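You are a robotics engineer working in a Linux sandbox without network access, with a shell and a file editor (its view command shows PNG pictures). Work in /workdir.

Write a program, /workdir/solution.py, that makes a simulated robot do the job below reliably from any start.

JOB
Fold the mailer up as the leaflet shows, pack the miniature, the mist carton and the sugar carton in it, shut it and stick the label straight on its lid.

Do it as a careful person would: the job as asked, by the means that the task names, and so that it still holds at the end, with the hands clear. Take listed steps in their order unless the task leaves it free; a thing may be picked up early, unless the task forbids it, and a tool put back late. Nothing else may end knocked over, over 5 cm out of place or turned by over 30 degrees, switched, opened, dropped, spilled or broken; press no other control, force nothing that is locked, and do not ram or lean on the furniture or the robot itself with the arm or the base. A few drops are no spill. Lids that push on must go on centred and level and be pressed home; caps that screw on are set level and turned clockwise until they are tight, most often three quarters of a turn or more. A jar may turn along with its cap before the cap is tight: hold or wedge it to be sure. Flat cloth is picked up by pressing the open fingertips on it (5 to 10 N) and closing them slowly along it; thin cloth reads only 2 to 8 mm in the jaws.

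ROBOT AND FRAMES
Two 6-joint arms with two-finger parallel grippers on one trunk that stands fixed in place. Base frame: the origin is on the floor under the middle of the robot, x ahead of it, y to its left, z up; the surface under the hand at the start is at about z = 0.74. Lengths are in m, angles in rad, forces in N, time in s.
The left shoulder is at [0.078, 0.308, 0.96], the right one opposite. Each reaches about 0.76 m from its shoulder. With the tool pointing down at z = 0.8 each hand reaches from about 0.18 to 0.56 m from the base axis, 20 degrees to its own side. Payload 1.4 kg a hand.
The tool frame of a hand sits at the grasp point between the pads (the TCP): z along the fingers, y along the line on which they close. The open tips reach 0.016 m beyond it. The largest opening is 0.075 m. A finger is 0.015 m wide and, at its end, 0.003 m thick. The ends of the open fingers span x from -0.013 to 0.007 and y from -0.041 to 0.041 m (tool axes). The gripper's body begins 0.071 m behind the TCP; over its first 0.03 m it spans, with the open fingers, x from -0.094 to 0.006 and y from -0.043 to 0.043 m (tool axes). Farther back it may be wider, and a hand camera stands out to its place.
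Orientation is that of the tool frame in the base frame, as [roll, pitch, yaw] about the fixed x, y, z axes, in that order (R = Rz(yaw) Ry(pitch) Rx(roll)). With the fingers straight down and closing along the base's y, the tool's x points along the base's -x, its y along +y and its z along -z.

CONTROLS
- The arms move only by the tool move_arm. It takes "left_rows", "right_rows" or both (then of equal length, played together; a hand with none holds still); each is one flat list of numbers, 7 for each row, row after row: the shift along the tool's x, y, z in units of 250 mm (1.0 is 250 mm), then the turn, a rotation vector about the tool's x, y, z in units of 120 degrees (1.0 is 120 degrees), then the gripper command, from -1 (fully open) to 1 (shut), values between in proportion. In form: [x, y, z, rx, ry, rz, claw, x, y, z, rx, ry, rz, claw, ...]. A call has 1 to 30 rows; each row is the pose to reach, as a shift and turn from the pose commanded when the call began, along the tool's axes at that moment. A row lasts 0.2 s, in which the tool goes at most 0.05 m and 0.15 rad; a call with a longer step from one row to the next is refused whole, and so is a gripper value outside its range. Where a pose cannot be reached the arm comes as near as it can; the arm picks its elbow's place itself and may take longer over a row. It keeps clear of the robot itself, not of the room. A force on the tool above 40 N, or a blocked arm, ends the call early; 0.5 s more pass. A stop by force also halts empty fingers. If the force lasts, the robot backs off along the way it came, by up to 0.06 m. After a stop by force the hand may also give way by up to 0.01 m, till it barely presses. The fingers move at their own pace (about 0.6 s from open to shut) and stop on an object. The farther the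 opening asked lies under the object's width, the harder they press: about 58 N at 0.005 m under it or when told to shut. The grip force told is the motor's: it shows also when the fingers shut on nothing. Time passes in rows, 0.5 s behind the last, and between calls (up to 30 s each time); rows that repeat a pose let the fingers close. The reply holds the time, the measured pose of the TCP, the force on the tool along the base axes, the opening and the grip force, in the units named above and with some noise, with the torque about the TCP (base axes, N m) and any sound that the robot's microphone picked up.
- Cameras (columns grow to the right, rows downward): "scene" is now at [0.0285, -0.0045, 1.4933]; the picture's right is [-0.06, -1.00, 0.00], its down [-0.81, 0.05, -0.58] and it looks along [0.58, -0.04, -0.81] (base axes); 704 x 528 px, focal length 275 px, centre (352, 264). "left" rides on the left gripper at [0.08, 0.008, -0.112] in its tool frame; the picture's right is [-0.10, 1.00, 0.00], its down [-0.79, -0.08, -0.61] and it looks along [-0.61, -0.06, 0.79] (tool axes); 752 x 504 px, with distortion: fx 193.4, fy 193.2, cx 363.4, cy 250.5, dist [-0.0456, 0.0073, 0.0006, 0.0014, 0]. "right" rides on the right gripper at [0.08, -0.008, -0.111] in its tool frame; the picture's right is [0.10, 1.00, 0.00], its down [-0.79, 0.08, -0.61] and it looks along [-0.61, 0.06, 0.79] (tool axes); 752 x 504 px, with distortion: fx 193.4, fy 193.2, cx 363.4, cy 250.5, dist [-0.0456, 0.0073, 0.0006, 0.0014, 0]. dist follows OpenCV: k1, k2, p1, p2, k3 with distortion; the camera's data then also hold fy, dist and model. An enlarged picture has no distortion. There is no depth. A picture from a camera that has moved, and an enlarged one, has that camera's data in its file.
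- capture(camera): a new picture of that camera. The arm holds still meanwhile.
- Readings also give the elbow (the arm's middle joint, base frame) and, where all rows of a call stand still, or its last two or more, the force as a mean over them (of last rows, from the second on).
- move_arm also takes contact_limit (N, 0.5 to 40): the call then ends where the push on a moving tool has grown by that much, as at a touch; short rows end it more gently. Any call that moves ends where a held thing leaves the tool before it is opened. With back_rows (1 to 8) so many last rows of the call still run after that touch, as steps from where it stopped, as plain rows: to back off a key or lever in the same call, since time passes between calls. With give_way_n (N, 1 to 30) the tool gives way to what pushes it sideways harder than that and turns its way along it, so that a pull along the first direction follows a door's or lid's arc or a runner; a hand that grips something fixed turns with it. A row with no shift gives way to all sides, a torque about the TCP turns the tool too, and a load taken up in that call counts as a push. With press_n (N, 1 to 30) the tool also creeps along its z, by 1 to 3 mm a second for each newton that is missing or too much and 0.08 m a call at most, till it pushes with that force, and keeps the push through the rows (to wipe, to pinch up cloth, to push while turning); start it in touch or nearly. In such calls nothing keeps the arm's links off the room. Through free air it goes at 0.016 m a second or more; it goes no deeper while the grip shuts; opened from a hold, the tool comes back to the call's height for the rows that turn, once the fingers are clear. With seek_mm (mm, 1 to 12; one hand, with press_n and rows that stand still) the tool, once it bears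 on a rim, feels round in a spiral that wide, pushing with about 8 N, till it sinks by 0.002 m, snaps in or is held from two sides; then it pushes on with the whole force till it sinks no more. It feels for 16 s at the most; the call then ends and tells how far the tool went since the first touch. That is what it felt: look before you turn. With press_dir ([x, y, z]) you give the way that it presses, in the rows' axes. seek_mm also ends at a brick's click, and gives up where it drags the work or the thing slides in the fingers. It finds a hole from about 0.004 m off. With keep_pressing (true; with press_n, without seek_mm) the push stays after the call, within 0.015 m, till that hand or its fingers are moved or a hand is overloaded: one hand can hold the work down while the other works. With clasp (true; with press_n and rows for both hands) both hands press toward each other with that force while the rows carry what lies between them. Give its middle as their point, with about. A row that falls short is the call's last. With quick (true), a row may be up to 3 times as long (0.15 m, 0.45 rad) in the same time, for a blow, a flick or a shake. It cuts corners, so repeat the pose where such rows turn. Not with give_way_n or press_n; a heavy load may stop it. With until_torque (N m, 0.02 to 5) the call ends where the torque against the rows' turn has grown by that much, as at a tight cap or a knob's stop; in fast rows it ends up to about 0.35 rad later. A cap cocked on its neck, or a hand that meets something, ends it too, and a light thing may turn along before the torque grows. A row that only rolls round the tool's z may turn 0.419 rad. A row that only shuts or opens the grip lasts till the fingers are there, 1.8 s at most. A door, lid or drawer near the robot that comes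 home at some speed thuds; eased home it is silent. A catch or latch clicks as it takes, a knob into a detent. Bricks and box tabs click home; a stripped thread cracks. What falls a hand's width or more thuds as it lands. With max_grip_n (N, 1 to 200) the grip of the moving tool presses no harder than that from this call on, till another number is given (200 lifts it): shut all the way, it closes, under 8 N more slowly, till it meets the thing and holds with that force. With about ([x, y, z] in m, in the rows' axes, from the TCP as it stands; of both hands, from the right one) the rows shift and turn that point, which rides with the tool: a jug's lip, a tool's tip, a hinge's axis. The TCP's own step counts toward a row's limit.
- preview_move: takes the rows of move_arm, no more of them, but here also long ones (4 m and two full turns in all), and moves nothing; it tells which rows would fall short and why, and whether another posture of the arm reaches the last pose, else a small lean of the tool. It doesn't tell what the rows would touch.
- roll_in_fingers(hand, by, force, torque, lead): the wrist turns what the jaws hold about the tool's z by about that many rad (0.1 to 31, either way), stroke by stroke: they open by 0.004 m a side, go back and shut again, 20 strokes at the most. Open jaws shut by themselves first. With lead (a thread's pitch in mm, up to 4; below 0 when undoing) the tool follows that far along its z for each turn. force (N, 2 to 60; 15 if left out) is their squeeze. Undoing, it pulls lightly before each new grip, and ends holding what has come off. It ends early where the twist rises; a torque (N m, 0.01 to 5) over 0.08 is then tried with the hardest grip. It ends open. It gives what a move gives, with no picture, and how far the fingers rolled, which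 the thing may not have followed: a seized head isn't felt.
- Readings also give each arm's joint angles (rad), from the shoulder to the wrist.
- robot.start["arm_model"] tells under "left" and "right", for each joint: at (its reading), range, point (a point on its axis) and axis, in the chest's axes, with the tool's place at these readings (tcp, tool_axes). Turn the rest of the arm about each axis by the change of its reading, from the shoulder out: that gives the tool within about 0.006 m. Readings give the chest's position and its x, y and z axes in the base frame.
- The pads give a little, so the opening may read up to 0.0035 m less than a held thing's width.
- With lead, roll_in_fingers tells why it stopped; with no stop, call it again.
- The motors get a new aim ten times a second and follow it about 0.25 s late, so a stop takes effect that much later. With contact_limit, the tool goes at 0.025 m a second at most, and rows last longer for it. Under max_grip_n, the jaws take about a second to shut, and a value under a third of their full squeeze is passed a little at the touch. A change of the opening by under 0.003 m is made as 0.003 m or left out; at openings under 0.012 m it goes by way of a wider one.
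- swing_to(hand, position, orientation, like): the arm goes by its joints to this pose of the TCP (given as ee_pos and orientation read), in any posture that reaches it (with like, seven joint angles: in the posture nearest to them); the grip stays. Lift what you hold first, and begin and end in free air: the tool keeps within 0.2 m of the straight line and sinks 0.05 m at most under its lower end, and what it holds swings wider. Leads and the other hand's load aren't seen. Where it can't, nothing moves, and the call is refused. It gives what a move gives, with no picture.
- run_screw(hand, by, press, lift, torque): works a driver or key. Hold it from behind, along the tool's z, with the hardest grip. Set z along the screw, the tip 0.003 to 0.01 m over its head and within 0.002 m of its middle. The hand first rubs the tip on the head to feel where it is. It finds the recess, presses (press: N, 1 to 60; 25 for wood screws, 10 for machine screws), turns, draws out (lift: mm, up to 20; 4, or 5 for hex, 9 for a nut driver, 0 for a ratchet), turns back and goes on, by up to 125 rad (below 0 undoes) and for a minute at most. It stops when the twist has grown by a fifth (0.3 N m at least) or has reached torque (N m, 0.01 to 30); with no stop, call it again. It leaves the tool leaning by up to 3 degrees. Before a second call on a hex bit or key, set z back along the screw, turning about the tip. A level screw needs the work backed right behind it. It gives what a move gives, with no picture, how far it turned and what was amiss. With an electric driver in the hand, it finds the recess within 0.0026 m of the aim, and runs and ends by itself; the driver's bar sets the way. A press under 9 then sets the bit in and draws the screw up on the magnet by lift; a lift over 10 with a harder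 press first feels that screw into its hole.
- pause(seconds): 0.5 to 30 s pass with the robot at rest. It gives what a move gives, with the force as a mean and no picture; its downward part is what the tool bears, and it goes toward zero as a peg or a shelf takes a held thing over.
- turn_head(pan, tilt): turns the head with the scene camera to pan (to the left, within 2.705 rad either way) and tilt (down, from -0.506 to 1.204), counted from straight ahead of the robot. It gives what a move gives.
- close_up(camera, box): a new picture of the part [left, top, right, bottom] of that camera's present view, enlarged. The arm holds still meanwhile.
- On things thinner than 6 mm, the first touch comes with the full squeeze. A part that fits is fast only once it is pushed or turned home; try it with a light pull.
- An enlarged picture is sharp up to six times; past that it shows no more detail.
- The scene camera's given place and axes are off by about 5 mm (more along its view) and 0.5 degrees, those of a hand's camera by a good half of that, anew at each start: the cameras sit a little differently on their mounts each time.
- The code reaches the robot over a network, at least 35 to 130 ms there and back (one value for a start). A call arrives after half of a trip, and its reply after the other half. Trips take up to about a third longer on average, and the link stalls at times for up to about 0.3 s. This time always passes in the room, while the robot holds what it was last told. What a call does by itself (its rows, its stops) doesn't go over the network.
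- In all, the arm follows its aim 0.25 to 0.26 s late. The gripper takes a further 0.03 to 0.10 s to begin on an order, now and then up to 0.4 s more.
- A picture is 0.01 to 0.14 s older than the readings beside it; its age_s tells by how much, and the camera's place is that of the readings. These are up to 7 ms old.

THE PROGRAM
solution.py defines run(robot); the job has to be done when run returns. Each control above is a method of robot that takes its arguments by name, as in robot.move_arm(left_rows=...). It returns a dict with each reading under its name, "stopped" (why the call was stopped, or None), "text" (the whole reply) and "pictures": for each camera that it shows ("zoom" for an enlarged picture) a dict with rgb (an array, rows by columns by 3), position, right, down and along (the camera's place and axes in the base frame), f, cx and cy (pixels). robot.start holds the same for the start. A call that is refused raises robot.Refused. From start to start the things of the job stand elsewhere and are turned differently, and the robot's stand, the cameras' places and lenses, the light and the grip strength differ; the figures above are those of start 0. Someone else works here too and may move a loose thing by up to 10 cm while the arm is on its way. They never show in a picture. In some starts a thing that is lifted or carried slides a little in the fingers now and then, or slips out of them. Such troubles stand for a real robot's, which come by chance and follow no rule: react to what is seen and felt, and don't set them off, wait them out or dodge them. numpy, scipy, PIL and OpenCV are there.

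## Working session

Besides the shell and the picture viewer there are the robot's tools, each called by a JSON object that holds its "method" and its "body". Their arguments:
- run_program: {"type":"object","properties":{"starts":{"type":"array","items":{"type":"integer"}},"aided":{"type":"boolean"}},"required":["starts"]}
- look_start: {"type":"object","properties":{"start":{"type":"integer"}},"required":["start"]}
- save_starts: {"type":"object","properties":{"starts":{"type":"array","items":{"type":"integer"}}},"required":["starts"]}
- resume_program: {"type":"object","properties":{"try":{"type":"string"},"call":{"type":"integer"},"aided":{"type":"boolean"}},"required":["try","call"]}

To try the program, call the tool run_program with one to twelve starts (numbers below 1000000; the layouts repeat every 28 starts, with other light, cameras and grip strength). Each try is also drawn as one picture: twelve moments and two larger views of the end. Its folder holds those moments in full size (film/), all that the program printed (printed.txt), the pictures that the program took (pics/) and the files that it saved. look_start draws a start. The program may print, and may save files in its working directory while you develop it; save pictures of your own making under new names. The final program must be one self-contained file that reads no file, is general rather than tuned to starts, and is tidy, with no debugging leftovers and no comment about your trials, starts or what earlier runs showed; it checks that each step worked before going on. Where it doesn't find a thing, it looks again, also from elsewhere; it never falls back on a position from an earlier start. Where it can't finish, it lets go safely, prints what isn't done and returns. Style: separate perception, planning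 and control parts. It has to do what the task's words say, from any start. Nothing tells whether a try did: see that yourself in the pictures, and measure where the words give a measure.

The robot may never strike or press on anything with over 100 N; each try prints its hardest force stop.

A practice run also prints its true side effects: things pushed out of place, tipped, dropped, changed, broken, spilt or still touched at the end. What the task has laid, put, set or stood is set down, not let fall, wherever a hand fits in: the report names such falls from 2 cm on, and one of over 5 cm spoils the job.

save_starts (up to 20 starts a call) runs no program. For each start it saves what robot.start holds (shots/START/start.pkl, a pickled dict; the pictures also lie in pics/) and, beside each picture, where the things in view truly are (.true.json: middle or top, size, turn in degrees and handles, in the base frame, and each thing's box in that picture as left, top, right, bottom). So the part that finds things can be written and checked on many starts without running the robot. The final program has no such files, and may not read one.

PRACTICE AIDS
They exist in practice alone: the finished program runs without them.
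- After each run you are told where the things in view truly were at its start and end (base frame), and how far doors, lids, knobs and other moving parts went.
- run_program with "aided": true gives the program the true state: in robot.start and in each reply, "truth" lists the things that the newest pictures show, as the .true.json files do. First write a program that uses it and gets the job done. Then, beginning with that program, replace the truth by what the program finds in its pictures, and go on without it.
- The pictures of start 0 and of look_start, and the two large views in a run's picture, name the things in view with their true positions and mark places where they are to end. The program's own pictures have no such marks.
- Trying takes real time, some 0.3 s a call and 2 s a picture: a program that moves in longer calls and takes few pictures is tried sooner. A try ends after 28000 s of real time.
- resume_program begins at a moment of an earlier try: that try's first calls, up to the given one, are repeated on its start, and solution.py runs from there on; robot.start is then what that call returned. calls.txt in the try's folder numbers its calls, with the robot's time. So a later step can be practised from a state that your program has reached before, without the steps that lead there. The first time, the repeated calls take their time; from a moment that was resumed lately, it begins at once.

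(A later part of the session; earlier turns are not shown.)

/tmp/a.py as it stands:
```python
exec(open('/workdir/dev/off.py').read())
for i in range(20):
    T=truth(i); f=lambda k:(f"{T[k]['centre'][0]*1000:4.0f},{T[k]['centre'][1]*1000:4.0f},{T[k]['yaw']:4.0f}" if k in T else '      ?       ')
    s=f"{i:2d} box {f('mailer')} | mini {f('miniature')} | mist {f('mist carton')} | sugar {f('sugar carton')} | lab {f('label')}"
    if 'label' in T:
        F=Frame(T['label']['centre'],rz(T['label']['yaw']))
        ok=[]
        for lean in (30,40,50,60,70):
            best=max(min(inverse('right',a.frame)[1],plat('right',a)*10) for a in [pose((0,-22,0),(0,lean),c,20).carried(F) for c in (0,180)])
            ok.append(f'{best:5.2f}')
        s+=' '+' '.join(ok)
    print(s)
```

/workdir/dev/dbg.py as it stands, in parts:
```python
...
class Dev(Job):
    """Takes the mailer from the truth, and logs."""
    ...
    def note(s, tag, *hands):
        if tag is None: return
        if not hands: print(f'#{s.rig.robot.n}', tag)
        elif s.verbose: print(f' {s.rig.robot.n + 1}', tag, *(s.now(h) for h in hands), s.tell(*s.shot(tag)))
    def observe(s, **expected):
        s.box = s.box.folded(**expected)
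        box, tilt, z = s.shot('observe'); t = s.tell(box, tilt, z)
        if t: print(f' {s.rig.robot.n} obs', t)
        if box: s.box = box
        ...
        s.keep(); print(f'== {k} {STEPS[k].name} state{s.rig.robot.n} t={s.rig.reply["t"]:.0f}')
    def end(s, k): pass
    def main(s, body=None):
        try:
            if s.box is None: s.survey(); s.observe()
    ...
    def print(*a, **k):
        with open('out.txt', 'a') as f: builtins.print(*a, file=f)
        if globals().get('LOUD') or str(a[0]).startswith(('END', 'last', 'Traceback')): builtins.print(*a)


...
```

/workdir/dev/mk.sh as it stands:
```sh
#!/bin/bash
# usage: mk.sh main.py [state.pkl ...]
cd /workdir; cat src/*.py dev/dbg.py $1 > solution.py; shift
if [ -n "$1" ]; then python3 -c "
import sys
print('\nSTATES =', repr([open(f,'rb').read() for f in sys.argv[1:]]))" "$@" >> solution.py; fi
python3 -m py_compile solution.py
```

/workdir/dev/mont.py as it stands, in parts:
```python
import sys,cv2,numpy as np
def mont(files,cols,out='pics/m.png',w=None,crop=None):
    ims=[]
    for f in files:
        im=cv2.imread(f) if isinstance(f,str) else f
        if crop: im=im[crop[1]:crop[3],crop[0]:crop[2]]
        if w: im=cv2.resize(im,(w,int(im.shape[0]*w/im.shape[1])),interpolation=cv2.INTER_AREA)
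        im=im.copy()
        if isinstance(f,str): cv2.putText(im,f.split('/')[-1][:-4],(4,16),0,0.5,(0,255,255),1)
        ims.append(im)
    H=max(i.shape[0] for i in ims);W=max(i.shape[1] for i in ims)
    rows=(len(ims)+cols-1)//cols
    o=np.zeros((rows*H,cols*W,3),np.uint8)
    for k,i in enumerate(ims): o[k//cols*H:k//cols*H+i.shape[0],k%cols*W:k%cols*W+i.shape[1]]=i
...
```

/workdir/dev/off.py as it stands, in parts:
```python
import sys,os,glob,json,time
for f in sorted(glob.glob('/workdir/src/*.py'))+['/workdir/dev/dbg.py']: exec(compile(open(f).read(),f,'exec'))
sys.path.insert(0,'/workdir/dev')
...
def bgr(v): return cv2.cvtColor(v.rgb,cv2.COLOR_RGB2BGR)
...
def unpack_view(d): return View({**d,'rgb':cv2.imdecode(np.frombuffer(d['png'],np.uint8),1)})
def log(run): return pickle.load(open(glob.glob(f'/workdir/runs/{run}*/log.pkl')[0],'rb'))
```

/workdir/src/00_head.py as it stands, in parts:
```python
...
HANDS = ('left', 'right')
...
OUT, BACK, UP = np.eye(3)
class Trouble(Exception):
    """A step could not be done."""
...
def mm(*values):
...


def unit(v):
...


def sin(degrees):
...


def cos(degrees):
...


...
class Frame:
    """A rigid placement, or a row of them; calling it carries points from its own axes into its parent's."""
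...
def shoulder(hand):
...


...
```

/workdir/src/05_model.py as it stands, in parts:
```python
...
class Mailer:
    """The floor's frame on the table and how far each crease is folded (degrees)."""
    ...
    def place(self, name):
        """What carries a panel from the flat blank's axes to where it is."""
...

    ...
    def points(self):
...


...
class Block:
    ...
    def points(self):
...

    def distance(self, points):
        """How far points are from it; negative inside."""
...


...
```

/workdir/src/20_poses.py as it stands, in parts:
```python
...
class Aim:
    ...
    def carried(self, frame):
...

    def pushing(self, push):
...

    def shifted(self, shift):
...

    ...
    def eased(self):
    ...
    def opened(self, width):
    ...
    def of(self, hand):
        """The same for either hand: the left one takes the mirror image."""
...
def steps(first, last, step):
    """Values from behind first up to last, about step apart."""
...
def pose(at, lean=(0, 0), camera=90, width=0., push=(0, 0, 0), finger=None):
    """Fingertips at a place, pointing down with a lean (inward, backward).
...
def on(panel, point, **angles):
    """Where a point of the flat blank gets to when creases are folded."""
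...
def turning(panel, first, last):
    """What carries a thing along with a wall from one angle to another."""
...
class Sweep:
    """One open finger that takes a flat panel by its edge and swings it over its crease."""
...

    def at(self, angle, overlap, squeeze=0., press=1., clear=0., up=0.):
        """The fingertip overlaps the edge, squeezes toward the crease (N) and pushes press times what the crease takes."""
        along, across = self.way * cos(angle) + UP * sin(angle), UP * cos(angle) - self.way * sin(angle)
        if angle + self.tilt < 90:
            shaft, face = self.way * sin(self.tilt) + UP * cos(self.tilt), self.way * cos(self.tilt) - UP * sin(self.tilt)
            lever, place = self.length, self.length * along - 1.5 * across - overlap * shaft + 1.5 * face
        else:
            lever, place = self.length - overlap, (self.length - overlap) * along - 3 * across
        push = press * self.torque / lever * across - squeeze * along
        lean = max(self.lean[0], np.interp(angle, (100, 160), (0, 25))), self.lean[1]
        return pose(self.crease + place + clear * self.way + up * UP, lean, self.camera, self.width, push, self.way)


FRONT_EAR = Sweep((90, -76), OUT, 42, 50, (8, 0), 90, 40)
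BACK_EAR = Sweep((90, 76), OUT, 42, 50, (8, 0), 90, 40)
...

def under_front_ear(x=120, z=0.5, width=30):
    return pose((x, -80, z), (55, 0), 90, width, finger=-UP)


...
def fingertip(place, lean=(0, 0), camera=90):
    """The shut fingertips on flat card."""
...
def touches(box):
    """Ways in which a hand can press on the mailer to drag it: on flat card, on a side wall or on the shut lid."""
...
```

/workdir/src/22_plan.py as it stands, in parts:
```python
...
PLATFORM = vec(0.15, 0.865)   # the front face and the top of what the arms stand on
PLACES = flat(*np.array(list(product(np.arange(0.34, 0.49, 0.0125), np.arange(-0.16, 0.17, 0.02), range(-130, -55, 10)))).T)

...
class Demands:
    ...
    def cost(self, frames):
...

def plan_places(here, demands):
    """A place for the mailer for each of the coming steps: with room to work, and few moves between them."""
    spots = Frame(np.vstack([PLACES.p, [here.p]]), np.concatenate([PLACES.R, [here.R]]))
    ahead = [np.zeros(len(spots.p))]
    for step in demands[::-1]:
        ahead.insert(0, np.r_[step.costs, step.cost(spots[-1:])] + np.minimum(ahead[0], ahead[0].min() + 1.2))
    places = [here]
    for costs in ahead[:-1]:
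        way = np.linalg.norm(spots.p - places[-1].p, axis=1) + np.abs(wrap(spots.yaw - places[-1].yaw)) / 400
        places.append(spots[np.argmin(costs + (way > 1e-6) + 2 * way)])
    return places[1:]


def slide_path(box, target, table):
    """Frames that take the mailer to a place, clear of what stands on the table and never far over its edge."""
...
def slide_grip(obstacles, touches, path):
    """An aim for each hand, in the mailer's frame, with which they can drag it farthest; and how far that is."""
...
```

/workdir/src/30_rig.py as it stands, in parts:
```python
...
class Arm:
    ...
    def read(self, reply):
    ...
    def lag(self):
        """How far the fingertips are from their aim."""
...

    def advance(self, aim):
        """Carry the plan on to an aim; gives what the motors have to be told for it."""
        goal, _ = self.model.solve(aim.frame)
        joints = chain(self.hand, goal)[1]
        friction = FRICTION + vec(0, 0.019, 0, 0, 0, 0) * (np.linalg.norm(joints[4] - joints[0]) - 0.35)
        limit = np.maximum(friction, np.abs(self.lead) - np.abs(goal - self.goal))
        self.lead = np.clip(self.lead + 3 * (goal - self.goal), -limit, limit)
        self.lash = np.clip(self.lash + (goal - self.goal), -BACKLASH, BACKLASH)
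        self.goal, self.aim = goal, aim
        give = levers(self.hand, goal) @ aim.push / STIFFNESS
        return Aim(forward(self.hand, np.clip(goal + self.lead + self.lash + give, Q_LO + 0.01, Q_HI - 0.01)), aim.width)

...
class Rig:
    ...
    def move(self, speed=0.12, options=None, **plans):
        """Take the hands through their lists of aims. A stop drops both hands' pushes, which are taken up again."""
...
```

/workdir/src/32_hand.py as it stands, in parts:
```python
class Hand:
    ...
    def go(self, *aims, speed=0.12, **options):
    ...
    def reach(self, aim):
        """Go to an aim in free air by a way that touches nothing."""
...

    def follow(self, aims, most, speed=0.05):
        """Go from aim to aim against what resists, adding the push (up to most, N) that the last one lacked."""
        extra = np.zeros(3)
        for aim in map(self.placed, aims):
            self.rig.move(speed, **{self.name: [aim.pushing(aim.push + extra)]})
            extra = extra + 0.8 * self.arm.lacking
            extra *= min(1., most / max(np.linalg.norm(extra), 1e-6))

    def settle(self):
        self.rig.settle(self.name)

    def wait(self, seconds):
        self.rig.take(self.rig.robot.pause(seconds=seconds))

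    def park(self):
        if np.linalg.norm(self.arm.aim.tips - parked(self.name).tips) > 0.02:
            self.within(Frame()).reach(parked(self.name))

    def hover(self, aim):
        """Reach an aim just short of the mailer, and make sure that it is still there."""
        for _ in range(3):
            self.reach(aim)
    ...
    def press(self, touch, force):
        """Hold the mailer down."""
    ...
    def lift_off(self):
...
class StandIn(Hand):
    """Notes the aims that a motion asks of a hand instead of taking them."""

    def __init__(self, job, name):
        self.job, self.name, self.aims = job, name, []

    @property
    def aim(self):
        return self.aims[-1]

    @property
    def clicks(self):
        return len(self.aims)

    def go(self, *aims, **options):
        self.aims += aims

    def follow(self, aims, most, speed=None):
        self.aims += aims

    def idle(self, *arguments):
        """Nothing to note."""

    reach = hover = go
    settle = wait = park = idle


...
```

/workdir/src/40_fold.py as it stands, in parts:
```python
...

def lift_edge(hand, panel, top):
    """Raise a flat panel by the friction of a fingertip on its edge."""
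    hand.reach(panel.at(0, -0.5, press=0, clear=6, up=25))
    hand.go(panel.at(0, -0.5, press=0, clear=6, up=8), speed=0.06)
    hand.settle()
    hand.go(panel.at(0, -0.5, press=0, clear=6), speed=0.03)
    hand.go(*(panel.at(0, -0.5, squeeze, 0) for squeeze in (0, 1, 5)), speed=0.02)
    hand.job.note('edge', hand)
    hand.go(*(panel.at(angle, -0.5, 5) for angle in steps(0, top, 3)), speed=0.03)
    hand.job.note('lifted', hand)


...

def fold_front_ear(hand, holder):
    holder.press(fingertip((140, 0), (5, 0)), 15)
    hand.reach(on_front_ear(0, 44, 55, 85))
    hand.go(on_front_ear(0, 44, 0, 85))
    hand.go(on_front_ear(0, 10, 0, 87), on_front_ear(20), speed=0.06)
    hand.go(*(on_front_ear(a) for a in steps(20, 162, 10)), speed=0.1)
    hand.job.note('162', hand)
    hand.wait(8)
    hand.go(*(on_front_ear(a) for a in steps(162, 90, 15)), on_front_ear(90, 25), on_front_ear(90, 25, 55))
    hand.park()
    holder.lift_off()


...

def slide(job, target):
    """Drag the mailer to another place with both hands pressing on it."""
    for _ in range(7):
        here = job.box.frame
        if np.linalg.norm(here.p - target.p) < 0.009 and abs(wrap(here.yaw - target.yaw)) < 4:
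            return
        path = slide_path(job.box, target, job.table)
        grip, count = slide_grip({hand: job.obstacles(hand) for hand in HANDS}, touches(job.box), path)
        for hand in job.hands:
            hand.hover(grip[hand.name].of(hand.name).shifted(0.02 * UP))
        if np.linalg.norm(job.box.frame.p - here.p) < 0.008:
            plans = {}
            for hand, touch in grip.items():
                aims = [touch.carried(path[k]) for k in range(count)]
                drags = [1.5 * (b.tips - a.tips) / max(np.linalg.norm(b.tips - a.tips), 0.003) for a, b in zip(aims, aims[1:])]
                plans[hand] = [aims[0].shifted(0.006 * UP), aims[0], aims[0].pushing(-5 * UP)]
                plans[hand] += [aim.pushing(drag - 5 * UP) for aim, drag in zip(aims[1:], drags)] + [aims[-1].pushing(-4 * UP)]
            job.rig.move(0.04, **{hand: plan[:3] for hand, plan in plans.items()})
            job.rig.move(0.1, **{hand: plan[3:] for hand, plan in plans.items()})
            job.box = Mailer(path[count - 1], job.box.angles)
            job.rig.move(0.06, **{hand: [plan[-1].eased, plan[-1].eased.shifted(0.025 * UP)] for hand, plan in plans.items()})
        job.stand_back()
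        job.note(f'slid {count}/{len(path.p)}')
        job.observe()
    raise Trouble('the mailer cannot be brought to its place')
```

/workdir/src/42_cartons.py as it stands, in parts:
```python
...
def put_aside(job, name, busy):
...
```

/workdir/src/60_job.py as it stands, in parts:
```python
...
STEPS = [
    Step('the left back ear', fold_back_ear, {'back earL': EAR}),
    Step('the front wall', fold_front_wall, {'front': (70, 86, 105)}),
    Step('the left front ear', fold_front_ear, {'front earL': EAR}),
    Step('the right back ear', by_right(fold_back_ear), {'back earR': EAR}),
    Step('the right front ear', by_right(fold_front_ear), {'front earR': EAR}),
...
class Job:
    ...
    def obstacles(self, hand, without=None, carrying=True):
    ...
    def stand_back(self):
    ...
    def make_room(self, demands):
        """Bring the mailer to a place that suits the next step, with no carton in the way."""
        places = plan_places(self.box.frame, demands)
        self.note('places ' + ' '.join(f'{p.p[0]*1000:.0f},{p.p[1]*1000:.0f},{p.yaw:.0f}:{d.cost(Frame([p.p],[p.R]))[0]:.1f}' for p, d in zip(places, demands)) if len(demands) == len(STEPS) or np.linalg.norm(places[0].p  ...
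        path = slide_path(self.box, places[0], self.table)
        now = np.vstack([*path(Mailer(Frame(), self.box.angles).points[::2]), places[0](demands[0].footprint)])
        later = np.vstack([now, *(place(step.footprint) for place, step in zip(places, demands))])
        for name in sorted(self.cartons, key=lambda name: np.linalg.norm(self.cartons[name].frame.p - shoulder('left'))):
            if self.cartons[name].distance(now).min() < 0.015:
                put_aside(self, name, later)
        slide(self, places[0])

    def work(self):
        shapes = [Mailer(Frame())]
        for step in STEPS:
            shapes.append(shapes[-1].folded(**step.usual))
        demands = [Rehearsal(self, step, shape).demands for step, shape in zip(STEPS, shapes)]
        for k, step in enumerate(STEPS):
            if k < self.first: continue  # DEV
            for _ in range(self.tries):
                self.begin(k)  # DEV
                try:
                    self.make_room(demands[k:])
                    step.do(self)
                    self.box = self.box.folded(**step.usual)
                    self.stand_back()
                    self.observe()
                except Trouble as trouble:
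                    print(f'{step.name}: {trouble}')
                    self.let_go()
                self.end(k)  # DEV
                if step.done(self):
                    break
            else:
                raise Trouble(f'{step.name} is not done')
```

```bash
cd /workdir
python - <<'E'
import re
def sub(f, a, b):
    s = open(f).read(); assert s.count(a) == 1, (f, a, s.count(a)); open(f, 'w').write(s.replace(a, b))
def between(f, a, b, new):
    s = open(f).read(); i = s.index(a); k = s.index(b, i) if b else len(s); open(f, 'w').write(s[:i] + new + s[k:])
open('/workdir/dev/ed.py','w').write('''def sub(f, a, b):
    f = '/workdir/src/' + f + '.py' if '/' not in f else f
    s = open(f).read(); assert s.count(a) == 1, (f, a, s.count(a)); open(f, 'w').write(s.replace(a, b))
def between(f, a, b, new):
    f = '/workdir/src/' + f + '.py' if '/' not in f else f
    s = open(f).read(); i = s.index(a); k = s.index(b, i) if b else len(s); open(f, 'w').write(s[:i] + new + s[k:])
''')
between('src/32_hand.py', '    def follow(self, aims, most, speed=0.05)', '    def settle', '''    def follow(self, aims, most, speed=0.05):
        """Go from aim to aim against what resists, pushing along the way by up to most (N) harder than planned."""
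        extra, last = 0., self.arm.aim
        for aim in map(self.placed, aims):
            way, last = unit(aim.tips - last.tips), aim
            for _ in range(3):
                self.rig.move(speed, **{self.name: [aim.pushing(aim.push + extra * way)]})
                extra = np.clip(extra + 0.8 * self.arm.lacking @ way, -1., most)
                self.job.trace(self, extra, way)  # DEV
                if self.arm.lag @ way < 0.005 or extra == most:
                    break

    def feel(self, touch):
        """Touch the table, and correct the arm's model for the height that the fingertip finds."""
        self.go(touch.shifted(0.005 * UP))
        self.go(touch.pushing(-4 * UP), speed=0.03)
        self.job.note(f'felt {self.arm.lag[2] * 1000:.1f}')
        self.arm.shift(np.clip(self.arm.lag[2], -0.004, 0.004))
        self.go(touch.shifted(0.003 * UP), speed=0.04)

''')
sub('src/32_hand.py', '    reach = hover = go\n', '    reach = hover = feel = go\n')
sub('src/30_rig.py', '''    def advance(self, aim):''', '''    def shift(self, height):
        self.model.x = self.model.x + height * np.eye(len(self.model.x))[2]
        self.aim = self.aim.shifted(height * UP)

    def advance(self, aim):''')
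between('src/20_poses.py', 'FRONT_EAR = Sweep', 'def under_front_ear', '''FRONT_EAR_EDGE = Sweep((90, -76), OUT, 42, 50, (8, 0), 90, 40)
BACK_EAR_EDGE = Sweep((90, 76), OUT, 42, 50, (8, 0), 90, 40)
BACK_EAR = Sweep((90, 76), OUT, 42, 50, (28, 0), 90, 30)
FRONT_WALL = Sweep((45, -46.5), -BACK, 66.5, 170, (25, 30), 0, 30)


''')
sub('src/20_poses.py', '''        lean = max(self.lean[0], np.interp(angle, (100, 160), (0, 25))), self.lean[1]
        return pose(self.crease + place + clear * self.way + up * UP, lean,''', '''        return pose(self.crease + place + clear * self.way + up * UP, self.lean,''')
between('src/40_fold.py', 'def lift_edge', 'def fold_front_ear', '''def lift_edge(hand, panel):
    """Bend a flat panel up a little by the friction of a fingertip on its edge, so that a finger gets under it."""
    hand.reach(panel.at(0, -0.5, press=0, clear=7, up=25))
    hand.feel(panel.at(0, -0.4, press=0, clear=7))
    hand.go(panel.at(0, -0.4, press=0, clear=6), speed=0.03)
    hand.go(*(panel.at(0, -0.4, squeeze, 0) for squeeze in (0, 1, 6.5)), speed=0.02)
    hand.job.note('edge', hand)
    hand.go(*(panel.at(angle, -0.4, 6.5) for angle in steps(0, 36, 3)), speed=0.02)
    hand.job.note('lifted', hand)
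    hand.wait(1)
    hand.go(panel.at(36, -0.4, press=0), panel.at(20, 0, press=0, clear=18), speed=0.04)


def swing_over(hand, panel, first, last, most):
    """Get a finger behind a panel that stands at an angle, swing it over its crease and let it spring back."""
    depth = min(12., panel.length * sin(first) - 2)
    hand.reach(panel.at(first, depth, press=0, clear=15, up=12))
    hand.go(panel.at(first, depth, press=0, clear=15), speed=0.06)
    hand.settle()
    hand.go(panel.at(first, depth, press=0), panel.at(first, depth, 3), speed=0.04)
    hand.job.note('behind', hand)
    hand.follow([panel.at(angle, np.interp(angle, (first, first + 40), (depth, 14)), np.interp(angle, (20, 60), (3, 0)))
                 for angle in steps(first, last, 12)], most)
    hand.job.note('over', hand)
    hand.wait(6)
    hand.go(*(panel.at(angle, 14, press=0) for angle in steps(last, 70, 12)), speed=0.08)
    hand.go(hand.aim.shifted((10 * panel.way + 45 * UP) / 1000))
    hand.park()


def fold_back_ear(hand, holder):
    holder.press(fingertip((35, 76), (20, 0)), 28)
    angle = hand.job.box.angles['back ear' + hand.name[0].upper()]
    if angle < 8:
        lift_edge(hand, BACK_EAR_EDGE)
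    swing_over(hand, BACK_EAR, max(angle, 12), 165, 6)
    holder.lift_off()


def tilt_front_wall(hand):
    """Raise the wall a little by its ear."""
    if hand.job.box.angles['front ear' + hand.name[0].upper()] < 12:
        lift_edge(hand, FRONT_EAR_EDGE)
        hand.job.note('ear set', hand)
    hand.reach(under_front_ear(150, 30))
    hand.feel(under_front_ear(150, 1.1))
    hand.go(under_front_ear(142, 2.5), under_front_ear(120, 2.5), speed=0.04)
    hand.job.note('under', hand)
    clamp = pose(on('front earR', (108, -80, 1.5), **{'front earR': 35}), (55, 0))
    hand.go(clamp.opened(12), clamp, clamp, speed=0.05)
    hand.go(*(clamp.carried(turning('front', 0, a)) for a in steps(0, 33, 6)), speed=0.05)
    hand.job.note('33', hand)
    hand.wait(3)
    loose = clamp.carried(turning('front', 0, 15)).opened(30)
    hand.go(clamp.carried(turning('front', 0, 15)), loose, loose.shifted(mm(45, 0, 35)), speed=0.08)
    hand.job.note('wall set', hand)


def fold_front_wall(hand, holder):
    holder.press(fingertip((45, 20), (22, 0)), 28)
    angle = hand.job.box.angles['front']
    if angle < 8:
        tilt_front_wall(hand)
    swing_over(hand, FRONT_WALL, max(angle, 12), 155, 10)
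    holder.lift_off()


''')
between('src/40_fold.py', 'def slide(job', None, '''def slide(job, target):
    """Drag the mailer toward another place with both hands pressing on it."""
    here, path = job.box.frame, slide_path(job.box, target, job.table)
    grip, count = slide_grip({hand: job.obstacles(hand) for hand in HANDS}, touches(job.box), path)
    for hand in job.hands:
        hand.hover(grip[hand.name].of(hand.name).shifted(0.02 * UP))
    if np.linalg.norm(job.box.frame.p - here.p) < 0.008:
        plans = {}
        for hand, touch in grip.items():
            aims = [touch.carried(path[k]) for k in range(count)]
            drags = [DRAG * (b.tips - a.tips) / max(np.linalg.norm(b.tips - a.tips), 0.003) for a, b in zip(aims, aims[1:])]
            plans[hand] = [aims[0].shifted(0.006 * UP), aims[0], aims[0].pushing(-WEIGHT * UP), aims[0].pushing(drags[0] - WEIGHT * UP)]
            plans[hand] += [aim.pushing(drag - WEIGHT * UP) for aim, drag in zip(aims[1:], drags)] + [aims[-1].pushing(-WEIGHT * UP)]
        job.rig.move(0.04, **{hand: plan[:3] for hand, plan in plans.items()})
        job.rig.move(0.025, **{hand: plan[3:] for hand, plan in plans.items()})
        job.box = Mailer(path[count - 1], job.box.angles)
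        job.rig.move(0.06, **{hand: [plan[-1].eased, plan[-1].eased.shifted(0.025 * UP)] for hand, plan in plans.items()})
        job.note(f'slid {count}/{len(path.p)} to {job.box.frame.p[:2].round(3)} {job.box.frame.yaw:.0f}')
    job.stand_back()
    job.observe()
''')
sub('src/22_plan.py', 'PLACES = flat', 'WEIGHT, DRAG = 10., 4.2        # the push of a hand that drags the mailer: down and along, N\nPLACES = flat')
between('src/60_job.py', '        places = plan_places(self.box.frame, demands)', '    def work', '''        for _ in range(10):
            places = plan_places(self.box.frame, demands)
            self.note('places ' + ' '.join(f'{p.p[0]*1000:.0f},{p.p[1]*1000:.0f},{p.yaw:.0f}:{d.cost(Frame([p.p],[p.R]))[0]:.1f}' for p, d in zip(places, demands)) if len(demands) == len(STEPS) and _ == 0 else None)
            path = slide_path(self.box, places[0], self.table)
            now = np.vstack([*path(Mailer(Frame(), self.box.angles).points[::2]), places[0](demands[0].footprint)])
            later = np.vstack([now, *(place(step.footprint) for place, step in zip(places, demands))])
            for name in sorted(self.cartons, key=lambda name: np.linalg.norm(self.cartons[name].frame.p - shoulder('left'))):
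                if self.cartons[name].distance(now).min() < 0.015:
                    put_aside(self, name, later)
            if np.allclose(places[0].p, self.box.frame.p) and np.allclose(places[0].R, self.box.frame.R):
                return
            slide(self, places[0])
        raise Trouble('the mailer cannot be brought to its place')

''')
sub('/workdir/dev/dbg.py', "    def end(s, k): pass\n", """    def end(s, k): pass
    def trace(s, hand, extra, way): s.traced = getattr(s, 'traced', '') + f' {hand.arm.lag @ way * 1000:.0f}/{extra:.1f}'
""")
sub('/workdir/dev/dbg.py', "        if tag is None: return\n", "        if tag is None: return\n        if getattr(s, 'traced', ''): print('   lag/extra', s.traced); s.traced = ''\n")
E
cat dev/dry.py; cat src/42_cartons.py
```

```text
exec(open('/workdir/dev/off.py').read())
class Fake:
    Refused=Exception
    def __init__(s):
        s.F={h:parked(h).frame for h in HANDS}; s.w={h:OPEN for h in HANDS}; s.t=0; s.block=0; s.clamped=False; s.start=s.rep(); s.click=False
    def rep(s,text=''):
        r={'t':s.t,'stopped':None,'text':text}
        for h in HANDS:
            r[h+'_ee_pos']=s.F[h].p; r[h+'_orientation']=Rotation.from_matrix(s.F[h].R).as_euler('xyz'); r[h+'_gripper_width']=s.w[h]; r[h+'_contact_force']=[0,0,0]
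        return r
    def preview_move(s,**k): return {'text':''}
    def pause(s,seconds): s.t+=seconds; return s.rep()
    def move_arm(s,**k):
        for h in HANDS:
            if h+'_rows' in k:
                r=np.reshape(k[h+'_rows'],(-1,7)); n=len(r); r=r[-1]; s.F[h]=s.F[h]@Frame(r[:3]*.25,rotv(r[3:6]*np.radians(120))); w=(1-r[6])*OPEN/2
                if h=='left' and s.block:
                    if w<s.block: w=s.block; s.clamped=True
                    elif s.clamped: s.block=0; s.clamped=False
                s.w[h]=w
        s.t+=0.2*n+0.65
        return s.rep('heard: click' if any(abs(w-0.0072)<1e-4 for w in s.w.values()) and np.random.rand()<0.7 else '')
class Dry(Dev):
    verbose=False
    def keep(s): pass
    def note(s,t,*h):
        if t and not h and not t.startswith('take') and (not t.startswith('places') or s.step==0): print('  ',s.step,t)
    def observe(s,**e): s.box=s.box.folded(**e)
    def locate(s,n): return s.cartons[n]
    def locate_from_hand(s,n): s.rig.robot.r.block=s.cartons[n].size[1]; return s.cartons[n]
    def begin(s,k): s.step=k; s.t0=time.process_time()
    def end(s,k):
        if time.process_time()-s.t0>8: print('  slow',k,round(time.process_time()-s.t0))
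def drag_nearer(job,name,real=drag_nearer):
    real(job,name); c=job.cartons[name]; w=shoulder('left')-c.frame.p; w[2]=0; job.cartons[name]=Block(Frame(c.frame.p+0.06*unit(w),c.frame.R),c.size); print('drag',name)
Rig.settle=lambda *a,**k:None
def dry(i):
    D=survey(i); V=D['v']; j=Dry(Fake()); j.tint=table_tint(V['table'])
    for k,v in V.items():
        if v.dist is None: v.balance(j.tint)
    j.label=find_label(V['label']); j.table=find_table(V['table'],D['B'],feeder_under(j.label)); j.box=Mailer(D['B'])
    for h in HANDS: j.rig.arms[h].model.x=D['x'][h]; j.rig.arms[h].restart(j.rig.arms[h].command)
    for n in CARTONS: j.cartons[n]=find_carton(V[n],n,lambda p:True)
    j.tilt,j.skew=max(product((40,33,26),(22,11,0)),key=lambda way:min(0.5,*(ease(j.models['right'],aim,j.label,None) for aim in label_stroke(*way))))
    print('START',i,j.tilt,j.skew); t=time.process_time()
    try: j.work()
    except Trouble as e: print('END',e)
    print('sim',round(j.rig.reply['t']),'calls',j.rig.robot.n,'cpu',round(time.process_time()-t))
if __name__=='__main__':
    for i in sys.argv[1:]: dry(int(i))


# ----------------------------------------------------------------------------------------------
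# Control: the cartons and the label
# ----------------------------------------------------------------------------------------------

CARTON_GRIP = 6.   # N
CARRY_HEIGHT = 45.


def drag_nearer(job, name):
    """Draw a carton that lies too far off toward the left shoulder with a fingertip."""
    carton, hand = job.cartons[name], job.hands[0]
    way = shoulder('left') - carton.frame.p
    hand = hand.within(Frame(carton.frame.p, rz(np.degrees(np.arctan2(way[1], way[0])))))
    touch = pose((0, 0, 1000 * carton.size[2]), (35, 0), 180)
    hand.reach(touch.shifted(0.025 * UP))
    hand.go(touch, touch.pushing(-3 * UP), speed=0.04)
    hand.go(touch.shifted(0.06 * OUT).pushing(OUT - 3 * UP), speed=0.06)
    hand.lift_off()


def take_carton(job, name):
    """Pick a carton up with the left hand; gives the hand's lean."""
    hand = job.hands[0]
    for _ in range(6):
        hand.park()
        carton = job.locate(name)
        grasp = choose_grasp(job.obstacles('left', without=name), carton)
        if grasp is None:
            drag_nearer(job, name)
            continue
        frame, lean = grasp
        size, room, width = carton.size, jaw_room(carton.size), 1000 * carton.size[1]
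        hand.within(frame).reach(round_carton(size, lean, room, 35))
        seen = job.locate_from_hand(name)
        job.note(f'take {name} lean {lean} ' + ('unseen' if seen is None else str(np.round(frame.inverse()(seen.frame.p) * 1000))))
        if seen is None or np.linalg.norm(seen.frame.p - frame.p) > 0.02:
            continue
        taker = hand.within(Frame(seen.frame.p, rz(frame.yaw + wrap(seen.frame.yaw - frame.yaw, 180))))
        taker.go(round_carton(size, lean, room, 18), speed=0.08)
        taker.settle()
        taker.go(round_carton(size, lean, room), speed=0.06)
        taker.go(round_carton(size, lean, width + 4), *[round_carton(size, lean, width - 16)] * 3, speed=0.06, max_grip_n=CARTON_GRIP)
        if abs(1000 * hand.arm.width - width + 1) < 5:
            taker.go(round_carton(size, lean, width - 16, CARRY_HEIGHT - 10), speed=0.08)
        if abs(1000 * hand.arm.width - width + 1) < 5:
            job.held = Block(round_carton(size, lean, 0).frame.inverse(), size)
            del job.cartons[name]
            return lean
        taker.go(taker.aim.opened(room), round_carton(size, lean, room, 35), speed=0.08)
    raise Trouble(f'the {name} cannot be picked up')


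def set_down(hand, size, lean, base, room):
    """Lower the held carton onto what lies under it, and let go."""
    width = 1000 * size[1]
    hand.settle()
    hand.go(round_carton(size, lean, width - 16, base + 3), speed=0.05)
    hand.go(*[round_carton(size, lean, room, base + 3)] * 2, speed=0.05)


def put_aside(job, name, busy):
    lean, hand = take_carton(job, name), job.hands[0]
    size = job.held.size
    carton = Block(flat(*hand.arm.aim.tips[:2], (hand.arm.aim.frame @ job.held.frame).yaw), size)
    others = [other.points for other in job.cartons.values()]
    spot = free_spot(job.obstacles('left', carrying=False), carton, lean, np.vstack([busy, *others]))
    hand = hand.within(spot or carton.frame)
    hand.reach(round_carton(size, lean, 1000 * size[1] - 16, CARRY_HEIGHT - 10))
    set_down(hand, size, lean, 0, jaw_room(size))
    job.held, job.cartons[name] = None, Block(hand.frame, size)
    hand.go(round_carton(size, lean, jaw_room(size), 35))
    hand.park()
    job.note(f'aside {name} {hand.frame.p.round(3)} {hand.frame.yaw:.0f}')
    if spot is None:
        raise Trouble(f'there is no room for the {name}')


def lay_in(hand, size, lean, base):
    """Carry the held carton over the left wall and lay it in the middle, at that height (mm)."""
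    width = 1000 * size[1]
    over = round_carton(size, lean, width - 16, 82)
    hand.reach(round_carton(size, lean, width - 16, CARRY_HEIGHT).shifted(mm(185, -12, 0)))
    hand.go(over.shifted(mm(170, -12, 0)), over.shifted(mm(60, -6, 0)), over.shifted(mm(0, 2, 0)), speed=0.15)
    hand.job.note('over', hand)
    set_down(hand, size, lean, base, width + 6)
    hand.job.note('open', hand)
    out = round_carton(size, lean, width + 6, 85)
    hand.go(out, speed=0.08)
    hand.go(out.shifted(mm(60, -10, 0)), out.shifted(mm(150, -30, 20)), speed=0.15)


def pack(job, name):
    hand = job.hands[0]
    lean = take_carton(job, name)
    lay_in(hand, job.held.size, lean, 3 + sum(1000 * CARTONS[other][2] for other in job.packed))
    job.held = None
    job.packed.append(name)


LABEL_OUT = 54.5   # how far the held label stands out from the fingertips, mm


def label_stroke(tilt, skew):
    """In the label's frame: down before its free end, under it, up, shut and off the feeder."""
    return [at_label(y, z, tilt, width, skew) for y, z, width in (
        (-40, 20, 30), (-37, -8.4, 30), (-26, -8.4, 30), (-24.5, 0, 20), (-20.3, 7, 8), (-20.3, 7, 0), (-20.3, 7, 0), (-20.3, 40, 0), (-25, 70, 0))]


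def take_label(job):
    hand, stroke = job.hands[1], label_stroke(job.tilt, job.skew)
    hand = hand.within(job.label)
    hand.reach(stroke[0].shifted(0.025 * UP))
    hand.go(*stroke[:2], speed=0.1)
    hand.settle()
    hand.go(*stroke[2:-1], speed=0.03, max_grip_n=200)
    hand.go(stroke[-1], speed=0.05)
    job.held = Block(Frame(vec(0, 0, TIP)), mm(66, 4, LABEL_OUT))


def lay_label(hand, helper):
    """Touch the lid with the label's far end, lay it down from there, hold it with the other hand and press it all over."""
    def laying(angle, width=0., back=0.):
        return at_label(34 - LABEL_OUT * cos(angle) - back, 69.5 + LABEL_OUT * sin(angle), 62, width, hand.job.skew)

    hand.hover(laying(28).shifted(0.03 * UP))
    hand.go(laying(28).shifted(0.012 * UP), speed=0.05)
    hand.settle()
    hand.go(*map(laying, (28, 20, 12, 7)), speed=0.03)
    hand.job.held = None
    helper.reach(on_shut_lid(60, 22, 40))
    helper.go(on_shut_lid(0, 22, 15))
    helper.go(on_shut_lid(0, 22), on_shut_lid(0, 22, 0, 4), speed=0.04)
    hand.go(laying(7, 10), laying(6, 10, 25), speed=0.03)
    hand.go(laying(6, 10, 25).shifted(mm(60, 0, 50)))
    hand.park()
    helper.go(on_shut_lid(0, 22, 8), speed=0.05)
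    helper.go(*(on_shut_lid(x, y, *touch) for y, x in product((22, 0, -22), (0, 15, -15)) for touch in ((8, 0), (0, 0), (0, 4), (8, 0))), speed=0.06)
    helper.lift_off()
```

```bash
cd /workdir; sed -i 's/    def note(s,t,\*h):/    def trace(s,*a): pass\n    def note(s,t,*h):/; s/not t.startswith(.take.)/not t.startswith(("take","felt"))/' dev/dry.py; (timeout 500 python dev/dry.py 0 11 15 > /tmp/d1.txt 2>&1 & timeout 500 python dev/dry.py 4 13 16 > /tmp/d2.txt 2>&1; wait); cut -c1-230 /tmp/d1.txt /tmp/d2.txt; python /tmp/a.py | cut -c1-150
```

```text
START 0 40 22
   0 places 403,-60,-90:0.0 403,-60,-90:0.0 403,-60,-90:0.0 403,-100,-80:0.0 403,-100,-80:0.0 403,-100,-80:0.0 390,-0,-90:0.0 390,-0,-90:0.0 390,-0,-90:0.0 390,-0,-90:0.0 390,-0,-90:0.0 390,-0,-90:0.0 390,-0,-90:0.0 403,-0,-80:0.0
   0 aside miniature [0.35  0.325 0.74 ] -150
   0 aside mist carton [0.515 0.22  0.74 ] 90
   0 aside sugar carton [0.56  0.355 0.74 ] 90
   0 slid 16/16 to [ 0.403 -0.06 ] -90
   3 slid 7/7 to [ 0.403 -0.1  ] -80
   6 slid 10/10 to [ 0.39 -0.  ] -90
   13 slid 6/6 to [ 0.403 -0.   ] -80
sim 946 calls 729 cpu 8
START 11 40 22
   0 places 390,-60,-80:0.0 415,-60,-90:0.0 415,-60,-90:0.0 390,-80,-80:0.0 390,-80,-80:0.0 390,-80,-80:0.1 403,80,-80:0.0 403,80,-80:0.0 403,80,-80:0.0 403,80,-80:0.0 403,80,-80:0.1 403,80,-90:0.0 403,80,-90:0.0 403,40,-80:0.0 40
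   0 aside mist carton [0.275 0.37  0.74 ] 120
   0 slid 17/33 to [ 0.367 -0.134] -11
   0 slid 15/18 to [ 0.382 -0.125] -68
   1 slid 9/9 to [ 0.415 -0.1  ] -90
   3 slid 7/7 to [ 0.39 -0.1 ] -80
   5 aside sugar carton [0.395 0.34  0.74 ] -150
   6 slid 13/13 to [0.402 0.08 ] -80
   11 slid 5/5 to [0.403 0.08 ] -90
   13 slid 7/7 to [0.403 0.04 ] -80
sim 1030 calls 757 cpu 10
START 15 40 22
   0 places 403,-0,-90:0.0 403,-0,-90:0.0 403,-0,-90:0.0 403,-0,-90:0.0 403,-60,-80:0.0 403,-60,-80:0.5 415,100,-90:0.0 415,100,-90:0.0 415,100,-90:0.0 415,100,-90:0.0 403,-0,-90:0.4 403,-0,-90:0.1 403,-0,-90:0.0 403,-0,-90:0.0 40
   0 slid 8/8 to [ 0.403 -0.   ] -90
   4 slid 8/8 to [ 0.403 -0.06 ] -80
   5 aside miniature [0.455 0.37  0.74 ] 180
   6 slid 13/13 to [0.415 0.1  ] -90
   10 slid 9/9 to [ 0.403 -0.   ] -90
sim 896 calls 675 cpu 9
START 4 40 22
   0 places 428,-40,-90:0.0 428,-40,-90:0.0 428,-40,-90:0.0 428,-40,-90:0.0 428,-40,-90:0.0 428,-40,-90:1.1 403,20,-90:0.0 403,20,-90:0.0 403,20,-90:0.0 403,20,-90:0.0 403,20,-90:0.0 403,20,-90:0.2 403,20,-90:0.0 415,20,-80:0.0 41
   0 aside mist carton [0.35  0.295 0.74 ] 90
   0 slid 5/5 to [ 0.428 -0.04 ] -90
   5 aside miniature [0.47  0.385 0.74 ] 180
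   6 slid 7/7 to [0.403 0.02 ] -90
   13 slid 6/6 to [0.415 0.02 ] -80
sim 877 calls 681 cpu 7
START 13 40 22
   0 places 415,-20,-90:0.0 415,-20,-90:0.0 415,-20,-90:0.0 415,-20,-90:0.0 415,-60,-90:0.0 415,-60,-90:0.8 415,80,-80:0.0 415,80,-80:0.0 415,80,-80:0.0 415,80,-80:0.0 415,80,-80:0.1 403,-0,-90:0.1 403,-0,-90:0.0 403,-0,-90:0.0 40
   0 aside sugar carton [0.425 0.355 0.74 ] 180
   0 aside miniature [0.485 0.46  0.74 ] 150
   0 slid 11/32 to [0.46  0.005] 179
   0 slid 21/21 to [ 0.415 -0.   ] -90
   4 slid 7/7 to [ 0.415 -0.06 ] -90
   6 slid 12/12 to [0.415 0.08 ] -80
   11 slid 9/9 to [ 0.403 -0.   ] -90
sim 963 calls 721 cpu 9
START 16 40 22
   0 places 378,-60,-90:0.1 378,-60,-90:0.4 378,-60,-90:0.0 378,-60,-90:0.0 378,-60,-90:0.0 390,-80,-80:0.6 403,80,-90:0.0 403,80,-90:0.0 403,80,-90:0.0 403,80,-90:0.0 378,-0,-90:0.0 378,-0,-90:0.1 403,-20,-90:0.0 403,-20,-90:0.0 
   0 aside miniature [0.26  0.295 0.74 ] 90
   0 aside sugar carton [0.35  0.385 0.74 ] 150
   0 slid 11/11 to [ 0.378 -0.06 ] -90
   5 slid 6/6 to [ 0.39 -0.08] -80
   6 slid 13/13 to [0.403 0.08 ] -90
   10 slid 8/8 to [ 0.378 -0.   ] -90
   12 slid 5/5 to [ 0.403 -0.02 ] -90
sim 955 calls 729 cpu 9Traceback (most recent call last):
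  File "/tmp/a.py", line 9, in <module>
    best=max(min(inverse('right',a.frame)[1],plat('right',a)*10) for a in [pose((0,-22,0),(0,lean),c,20).carried(F) for c in (0,180)])
  File "/tmp/a.py", line 9, in <genexpr>
    best=max(min(inverse('right',a.frame)[1],plat('right',a)*10) for a in [pose((0,-22,0),(0,lean),c,20).carried(F) for c in (0,180)])
                                             ^^^^
NameError: name 'plat' is not defined. Did you mean: 'flat'?
```

```bash
cd /workdir; cat > dev/h3.py <<'E'

def run(robot):
    j = Dev(robot); j.last = 1; j.tries = 2
    j.main()
E
dev/mk.sh dev/h3.py runs/063_start13/state253.pkl runs/063_start4/state168.pkl
```

```text
(no output)
```

{"method": "resume_program", "body": {"try": "063_start13", "call": 253, "aided": true}}

```text
start 13: the program ran to its end; ended at 626 s after 273 calls; force stops 0; side effects: none; picture: runs/068_start13/film.png
truly, at the start (base frame, m): mailer middle [0.528, -0.081, 0.741], turned 136.0 degrees; miniature middle [0.613, 0.236, 0.75], turned -25.0 degrees; mailer inside top [0.525, -0.084, 0.743], turned 136.0 degrees; mist carton middle [0.6, 0.396, 0.748], turned 134.0 degrees; sugar carton middle [0.415, 0.289, 0.748], turned -25.0 degrees; label middle [0.441, -0.363, 0.815], turned -94.0 degrees; mailer right lid wing middle [0.341, -0.119, 0.741], turned to 0.0 degrees (shut 90.0, open 0.0); mailer right back ear middle [0.394, -0.06, 0.741], turned to 0.0 degrees (shut 90.0, open 0.0); mailer lid middle [0.417, -0.194, 0.741], turned to -0.0 degrees (shut 90.0, open 0.0); mailer tuck flap middle [0.364, -0.247, 0.741], turned to -0.0 degrees (shut 90.0, open 0.0); mailer right inner wall middle [0.385, 0.059, 0.741], turned to -0.0 degrees (shut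 90.0, open 0.0); mailer back wall middle [0.471, -0.138, 0.741], turned to -0.0 degrees (shut 90.0, open 0.0); mailer right outer wall middle [0.437, 0.008, 0.741], turned to -0.0 degrees (shut 90.0, open 0.0); mailer right wall top middle [0.411, 0.034, 0.741], turned to -0.0 degrees (shut 90.0, open 0.0); mailer left lid wing middle [0.493, -0.268, 0.741], turned to 0.0 degrees (shut 90.0, open 0.0); mailer right front ear middle [0.504, 0.052, 0.741], turned to -0.0 degrees (shut 90.0, open 0.0)
truly, at the end (base frame, m): mailer middle [0.42, -0.009, 0.741], turned -93.0 degrees; miniature middle [0.478, 0.465, 0.75], turned -29.0 degrees; mailer inside top [0.424, -0.01, 0.743], turned -93.0 degrees; mist carton middle [0.6, 0.396, 0.748], turned 134.0 degrees; sugar carton middle [0.421, 0.363, 0.748], turned 1.0 degrees; label middle [0.441, -0.363, 0.815], turned -94.0 degrees; label feeder middle [0.491, -0.367, 0.777], turned -94.0 degrees; mailer right inner wall middle [0.408, -0.209, 0.742], turned to 0.1 degrees (shut 90.0, open 0.0)
truly, parts that move: mailer right lid wing turns from 90 (shut) to 0 (open) degrees: 0 at the start, 0 to 1.4 on the way, 1.4 at the end; mailer right back ear turns from 90 (shut) to 0 (open) degrees: 0 at the start, 0 to 1.6 on the way, 1.4 at the end; mailer lid turns from 90 (shut) to 0 (open) degrees: -0 at the start, -0 to -0 on the way, -0 at the end; mailer tuck flap turns from 90 (shut) to 0 (open) degrees: -0 at the start, -0 to -0 on the way, 0 at the end; mailer right inner wall turns from 90 (shut) to 0 (open) degrees: -0 at the start, -0 to 0.1 on the way, 0.1 at the end; mailer back wall turns from 90 (shut) to 0 (open) degrees: -0 at the start, -0 to -0 on the way, 0 at the end; mailer right outer wall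 turns from 90 (shut) to 0 (open) degrees: -0 at the start, -0 to 1.7 on the way, 0.1 at the end; mailer right wall top turns from 90 (shut) to 0 (open) degrees: -0 at the start, -0.1 to -0 on the way, -0 at the end
END: enough
last state 526 t 626.3
```

```bash
cd /workdir; cat $(ls -d runs/* | tail -1)/out.txt | cut -c1-250
```

```text
== 0 the left back ear state254 t=332
#254 places 415,-20,-90:0.0 415,-20,-90:0.0 415,-20,-90:0.0 415,-20,-90:0.0 415,-60,-90:0.0 415,-60,-90:0.9 415,80,-80:0.0 415,80,-80:0.0 415,80,-80:0.0 415,80,-80:0.0 415,80,-80:0.1 403,-0,-90:0.1 403,-0,-90:0.0 403,-0,-90:0.0 403,-0,-90:0.8
#266 slid 5/5 to [ 0.415 -0.02 ] -90
 267 park |-1,5,-3
 270 park |-1,5,-3
 273 obs |-1,5,-3
#285 slid 4/4 to [ 0.415 -0.02 ] -90
 286 park |0,5,-3
 289 park |0,5,-3
 292 obs |0,5,-3
#304 slid 4/4 to [ 0.415 -0.02 ] -90
 305 park |0,5,-3
 308 park |0,5,-3
 311 obs |0,5,-3
#323 slid 4/4 to [ 0.415 -0.02 ] -90
 324 park |0,4,-3
 327 park |0,4,-3
 330 obs |0,4,-3
#342 slid 4/4 to [ 0.415 -0.02 ] -90
 343 park |-0,3,-2
 346 park |-0,3,-2
 349 obs |-0,3,-2
#360 felt -1.7
 367 edge L(e -3,-3,1 L -6,-0,-0 w42) 
 370 lifted L(e 2,-2,-7 L -6,-0,1 w39) beL=23 
 384 behind L(e -2,-1,-1 L -4,-0,-1 w29) beL=14 
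   lag/extra  6/1.2 -1/1.3 -6/0.6 -2/0.3 -1/0.2 -2/-0.1 0/-0.1 0/0.0 0/0.1 0/0.1 0/0.2 -1/0.0 -1/-0.1 -0/-0.2
 413 over L(e 1,-1,-1 L -1,0,-2 w28) beL=163 
 419 park beL=96 
== 1 the front wall state427 t=530
#438 felt 0.5
 445 edge L(e -3,-2,1 L -7,-0,-1 w41) 
 448 lifted L(e -0,-2,-3 L -5,0,2 w41) feL=29 
 452 ear set L(e -1,-3,0 L 1,1,3 w41) feL=10 
#458 felt 0.5
 463 under L(e 1,-1,-0 L -1,-0,-1 w32) feL=14 
 468 33 L(e 0,-2,6 L 1,2,2 w3) F=29 feL=35 oL=-6 |-1,1,-1 t2
 472 wall set L(e -1,-1,0 L 3,0,1 w30) F=13 feL=18 oL=0 
 485 behind L(e -3,4,6 L -2,8,-6 w30) 
   lag/extra  -6/-0.3 1/0.0 8/1.1 4/1.5 -3/1.2 -3/1.2 -5/0.8 -3/0.9 3/3.7 1/6.5 -7/2.4 2/4.8 7/10.0
 512 over L(e -1,2,10 L -3,10,-16 w30) F=144 feL=-20 feR=-20 |-2,4,-2
 518 park F=86 feL=-9 feR=-13 |-2,4,-2
 523 park |-2,4,-2
 526 obs |-2,4,-2
END: enough
last state 526 t 626.3
```

```bash
cd /workdir; cat > dev/see.py <<'E'
# usage: see.py run n1 n2 ... [crop=x0,y0,x1,y1] [scale=s]  -> pics/m.png of logged shots
exec(open('/workdir/dev/off.py').read())
opt=dict(a.split('=') for a in sys.argv[1:] if '=' in a); args=[a for a in sys.argv[1:] if '=' not in a]
ims=[]
for a in args:
    if '_' in a: Lg=log(a); continue
    e=min(Lg,key=lambda e:abs(e['n']-int(a))); im=bgr(unpack_view(e['view']))
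    if 'crop' in opt: x0,y0,x1,y1=map(int,opt['crop'].split(',')); im=im[y0:y1,x0:x1]
    s=float(opt.get('scale',1)); im=cv2.resize(im,None,fx=s,fy=s,interpolation=cv2.INTER_AREA if s<1 else cv2.INTER_CUBIC)
    cv2.putText(im,f"{e['n']} {e['tag']}",(4,14),0,0.5,(0,0,255),1,cv2.LINE_AA); ims.append(im)
c=int(opt.get('cols',2)); ims=[cv2.resize(i,ims[0].shape[1::-1]) for i in ims]
while len(ims)%c and len(ims)>c: ims.append(0*ims[0])
os.makedirs('/workdir/pics',exist_ok=True); cv2.imwrite('/workdir/pics/m.png',np.vstack([np.hstack(ims[i:i+c]) for i in range(0,len(ims),c)])); print(ims[0].shape)
E
python dev/see.py 068_start13 485 512
```

```text
(528, 704, 3)
```

View /workdir/pics/m.png

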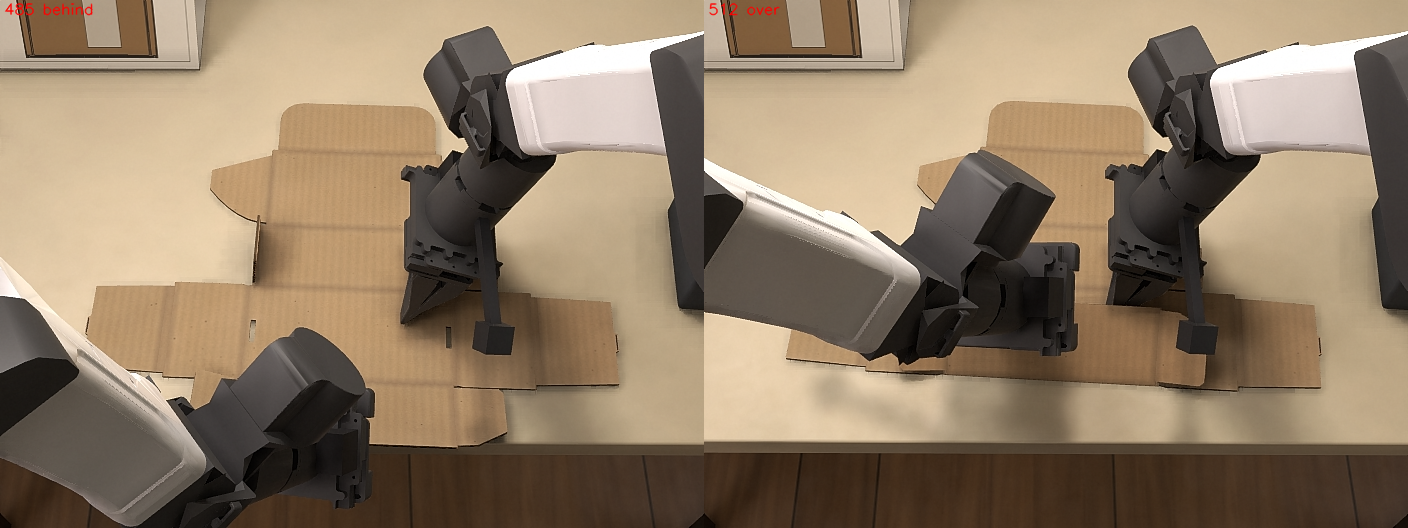

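```bash
cd /workdir; cat > /tmp/e.py <<'E'
exec(open('/workdir/dev/ed.py').read())
sub('40_fold', "    depth = min(12., panel.length * sin(first) - 2)\n", "    depth = panel.depth(first)\n")
sub('20_poses', "    def at(self, angle, overlap", '''    def depth(self, angle):
        """How far the fingertip can overlap the edge at that angle without touching the table."""
        return min(12., (self.length * sin(angle) - 2.2 - 6 * sin(sum(self.lean) - self.tilt)) / cos(self.tilt))

    def at(self, angle, overlap''')
sub('22_plan', "def plan_places(here, demands):", "def plan_places(here, demands, reluctance):")
sub('22_plan', "costs + (way > 1e-6) + 2 * way", "costs + (way > 1e-6) * (reluctance if len(places) == 1 else 1.) + 2 * way")
sub('60_job', "        for _ in range(10):\n            places = plan_places(self.box.frame, demands)", "        for moves in range(10):\n            places = plan_places(self.box.frame, demands, 1. + 0.5 * moves)")
sub('60_job', "and _ == 0", "and moves == 0")
sub('40_fold', '''            plans[hand] += [aim.pushing(drag - WEIGHT * UP) for aim, drag in zip(aims[1:], drags)] + [aims[-1].pushing(-WEIGHT * UP)]
''', '''            plans[hand] += [aim.pushing(drag - WEIGHT * UP) for aim, drag in zip(aims[1:], drags)]
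''')
sub('40_fold', '''        job.box = Mailer(path[count - 1], job.box.angles)
        job.rig.move(0.06, **{hand: [plan[-1].eased, plan[-1].eased.shifted(0.025 * UP)] for hand, plan in plans.items()})
''', '''        arms = job.rig.arms
        for _ in range(2):
            job.rig.move(0.025, **{hand: [arm.aim.pushing(arm.aim.push + np.clip(arm.lacking, -2, 2) * (1, 1, 0))] for hand, arm in arms.items()})
        job.box = Mailer(path[count - 1], job.box.angles)
        job.rig.move(0.06, **{hand: [arm.aim.pushing(-WEIGHT * UP), arm.aim.eased, arm.aim.eased.shifted(0.025 * UP)] for hand, arm in arms.items()})
''')
sub('22_plan', "WEIGHT, DRAG = 10., 4.2 ", "WEIGHT, DRAG = 10., 4.6 ")
E
python /tmp/e.py; cat > dev/h3.py <<'E'

def run(robot):
    j = Dev(robot); j.last = 4; j.tries = 2
    j.main()
E
dev/mk.sh dev/h3.py
```

```text
(no output)
```

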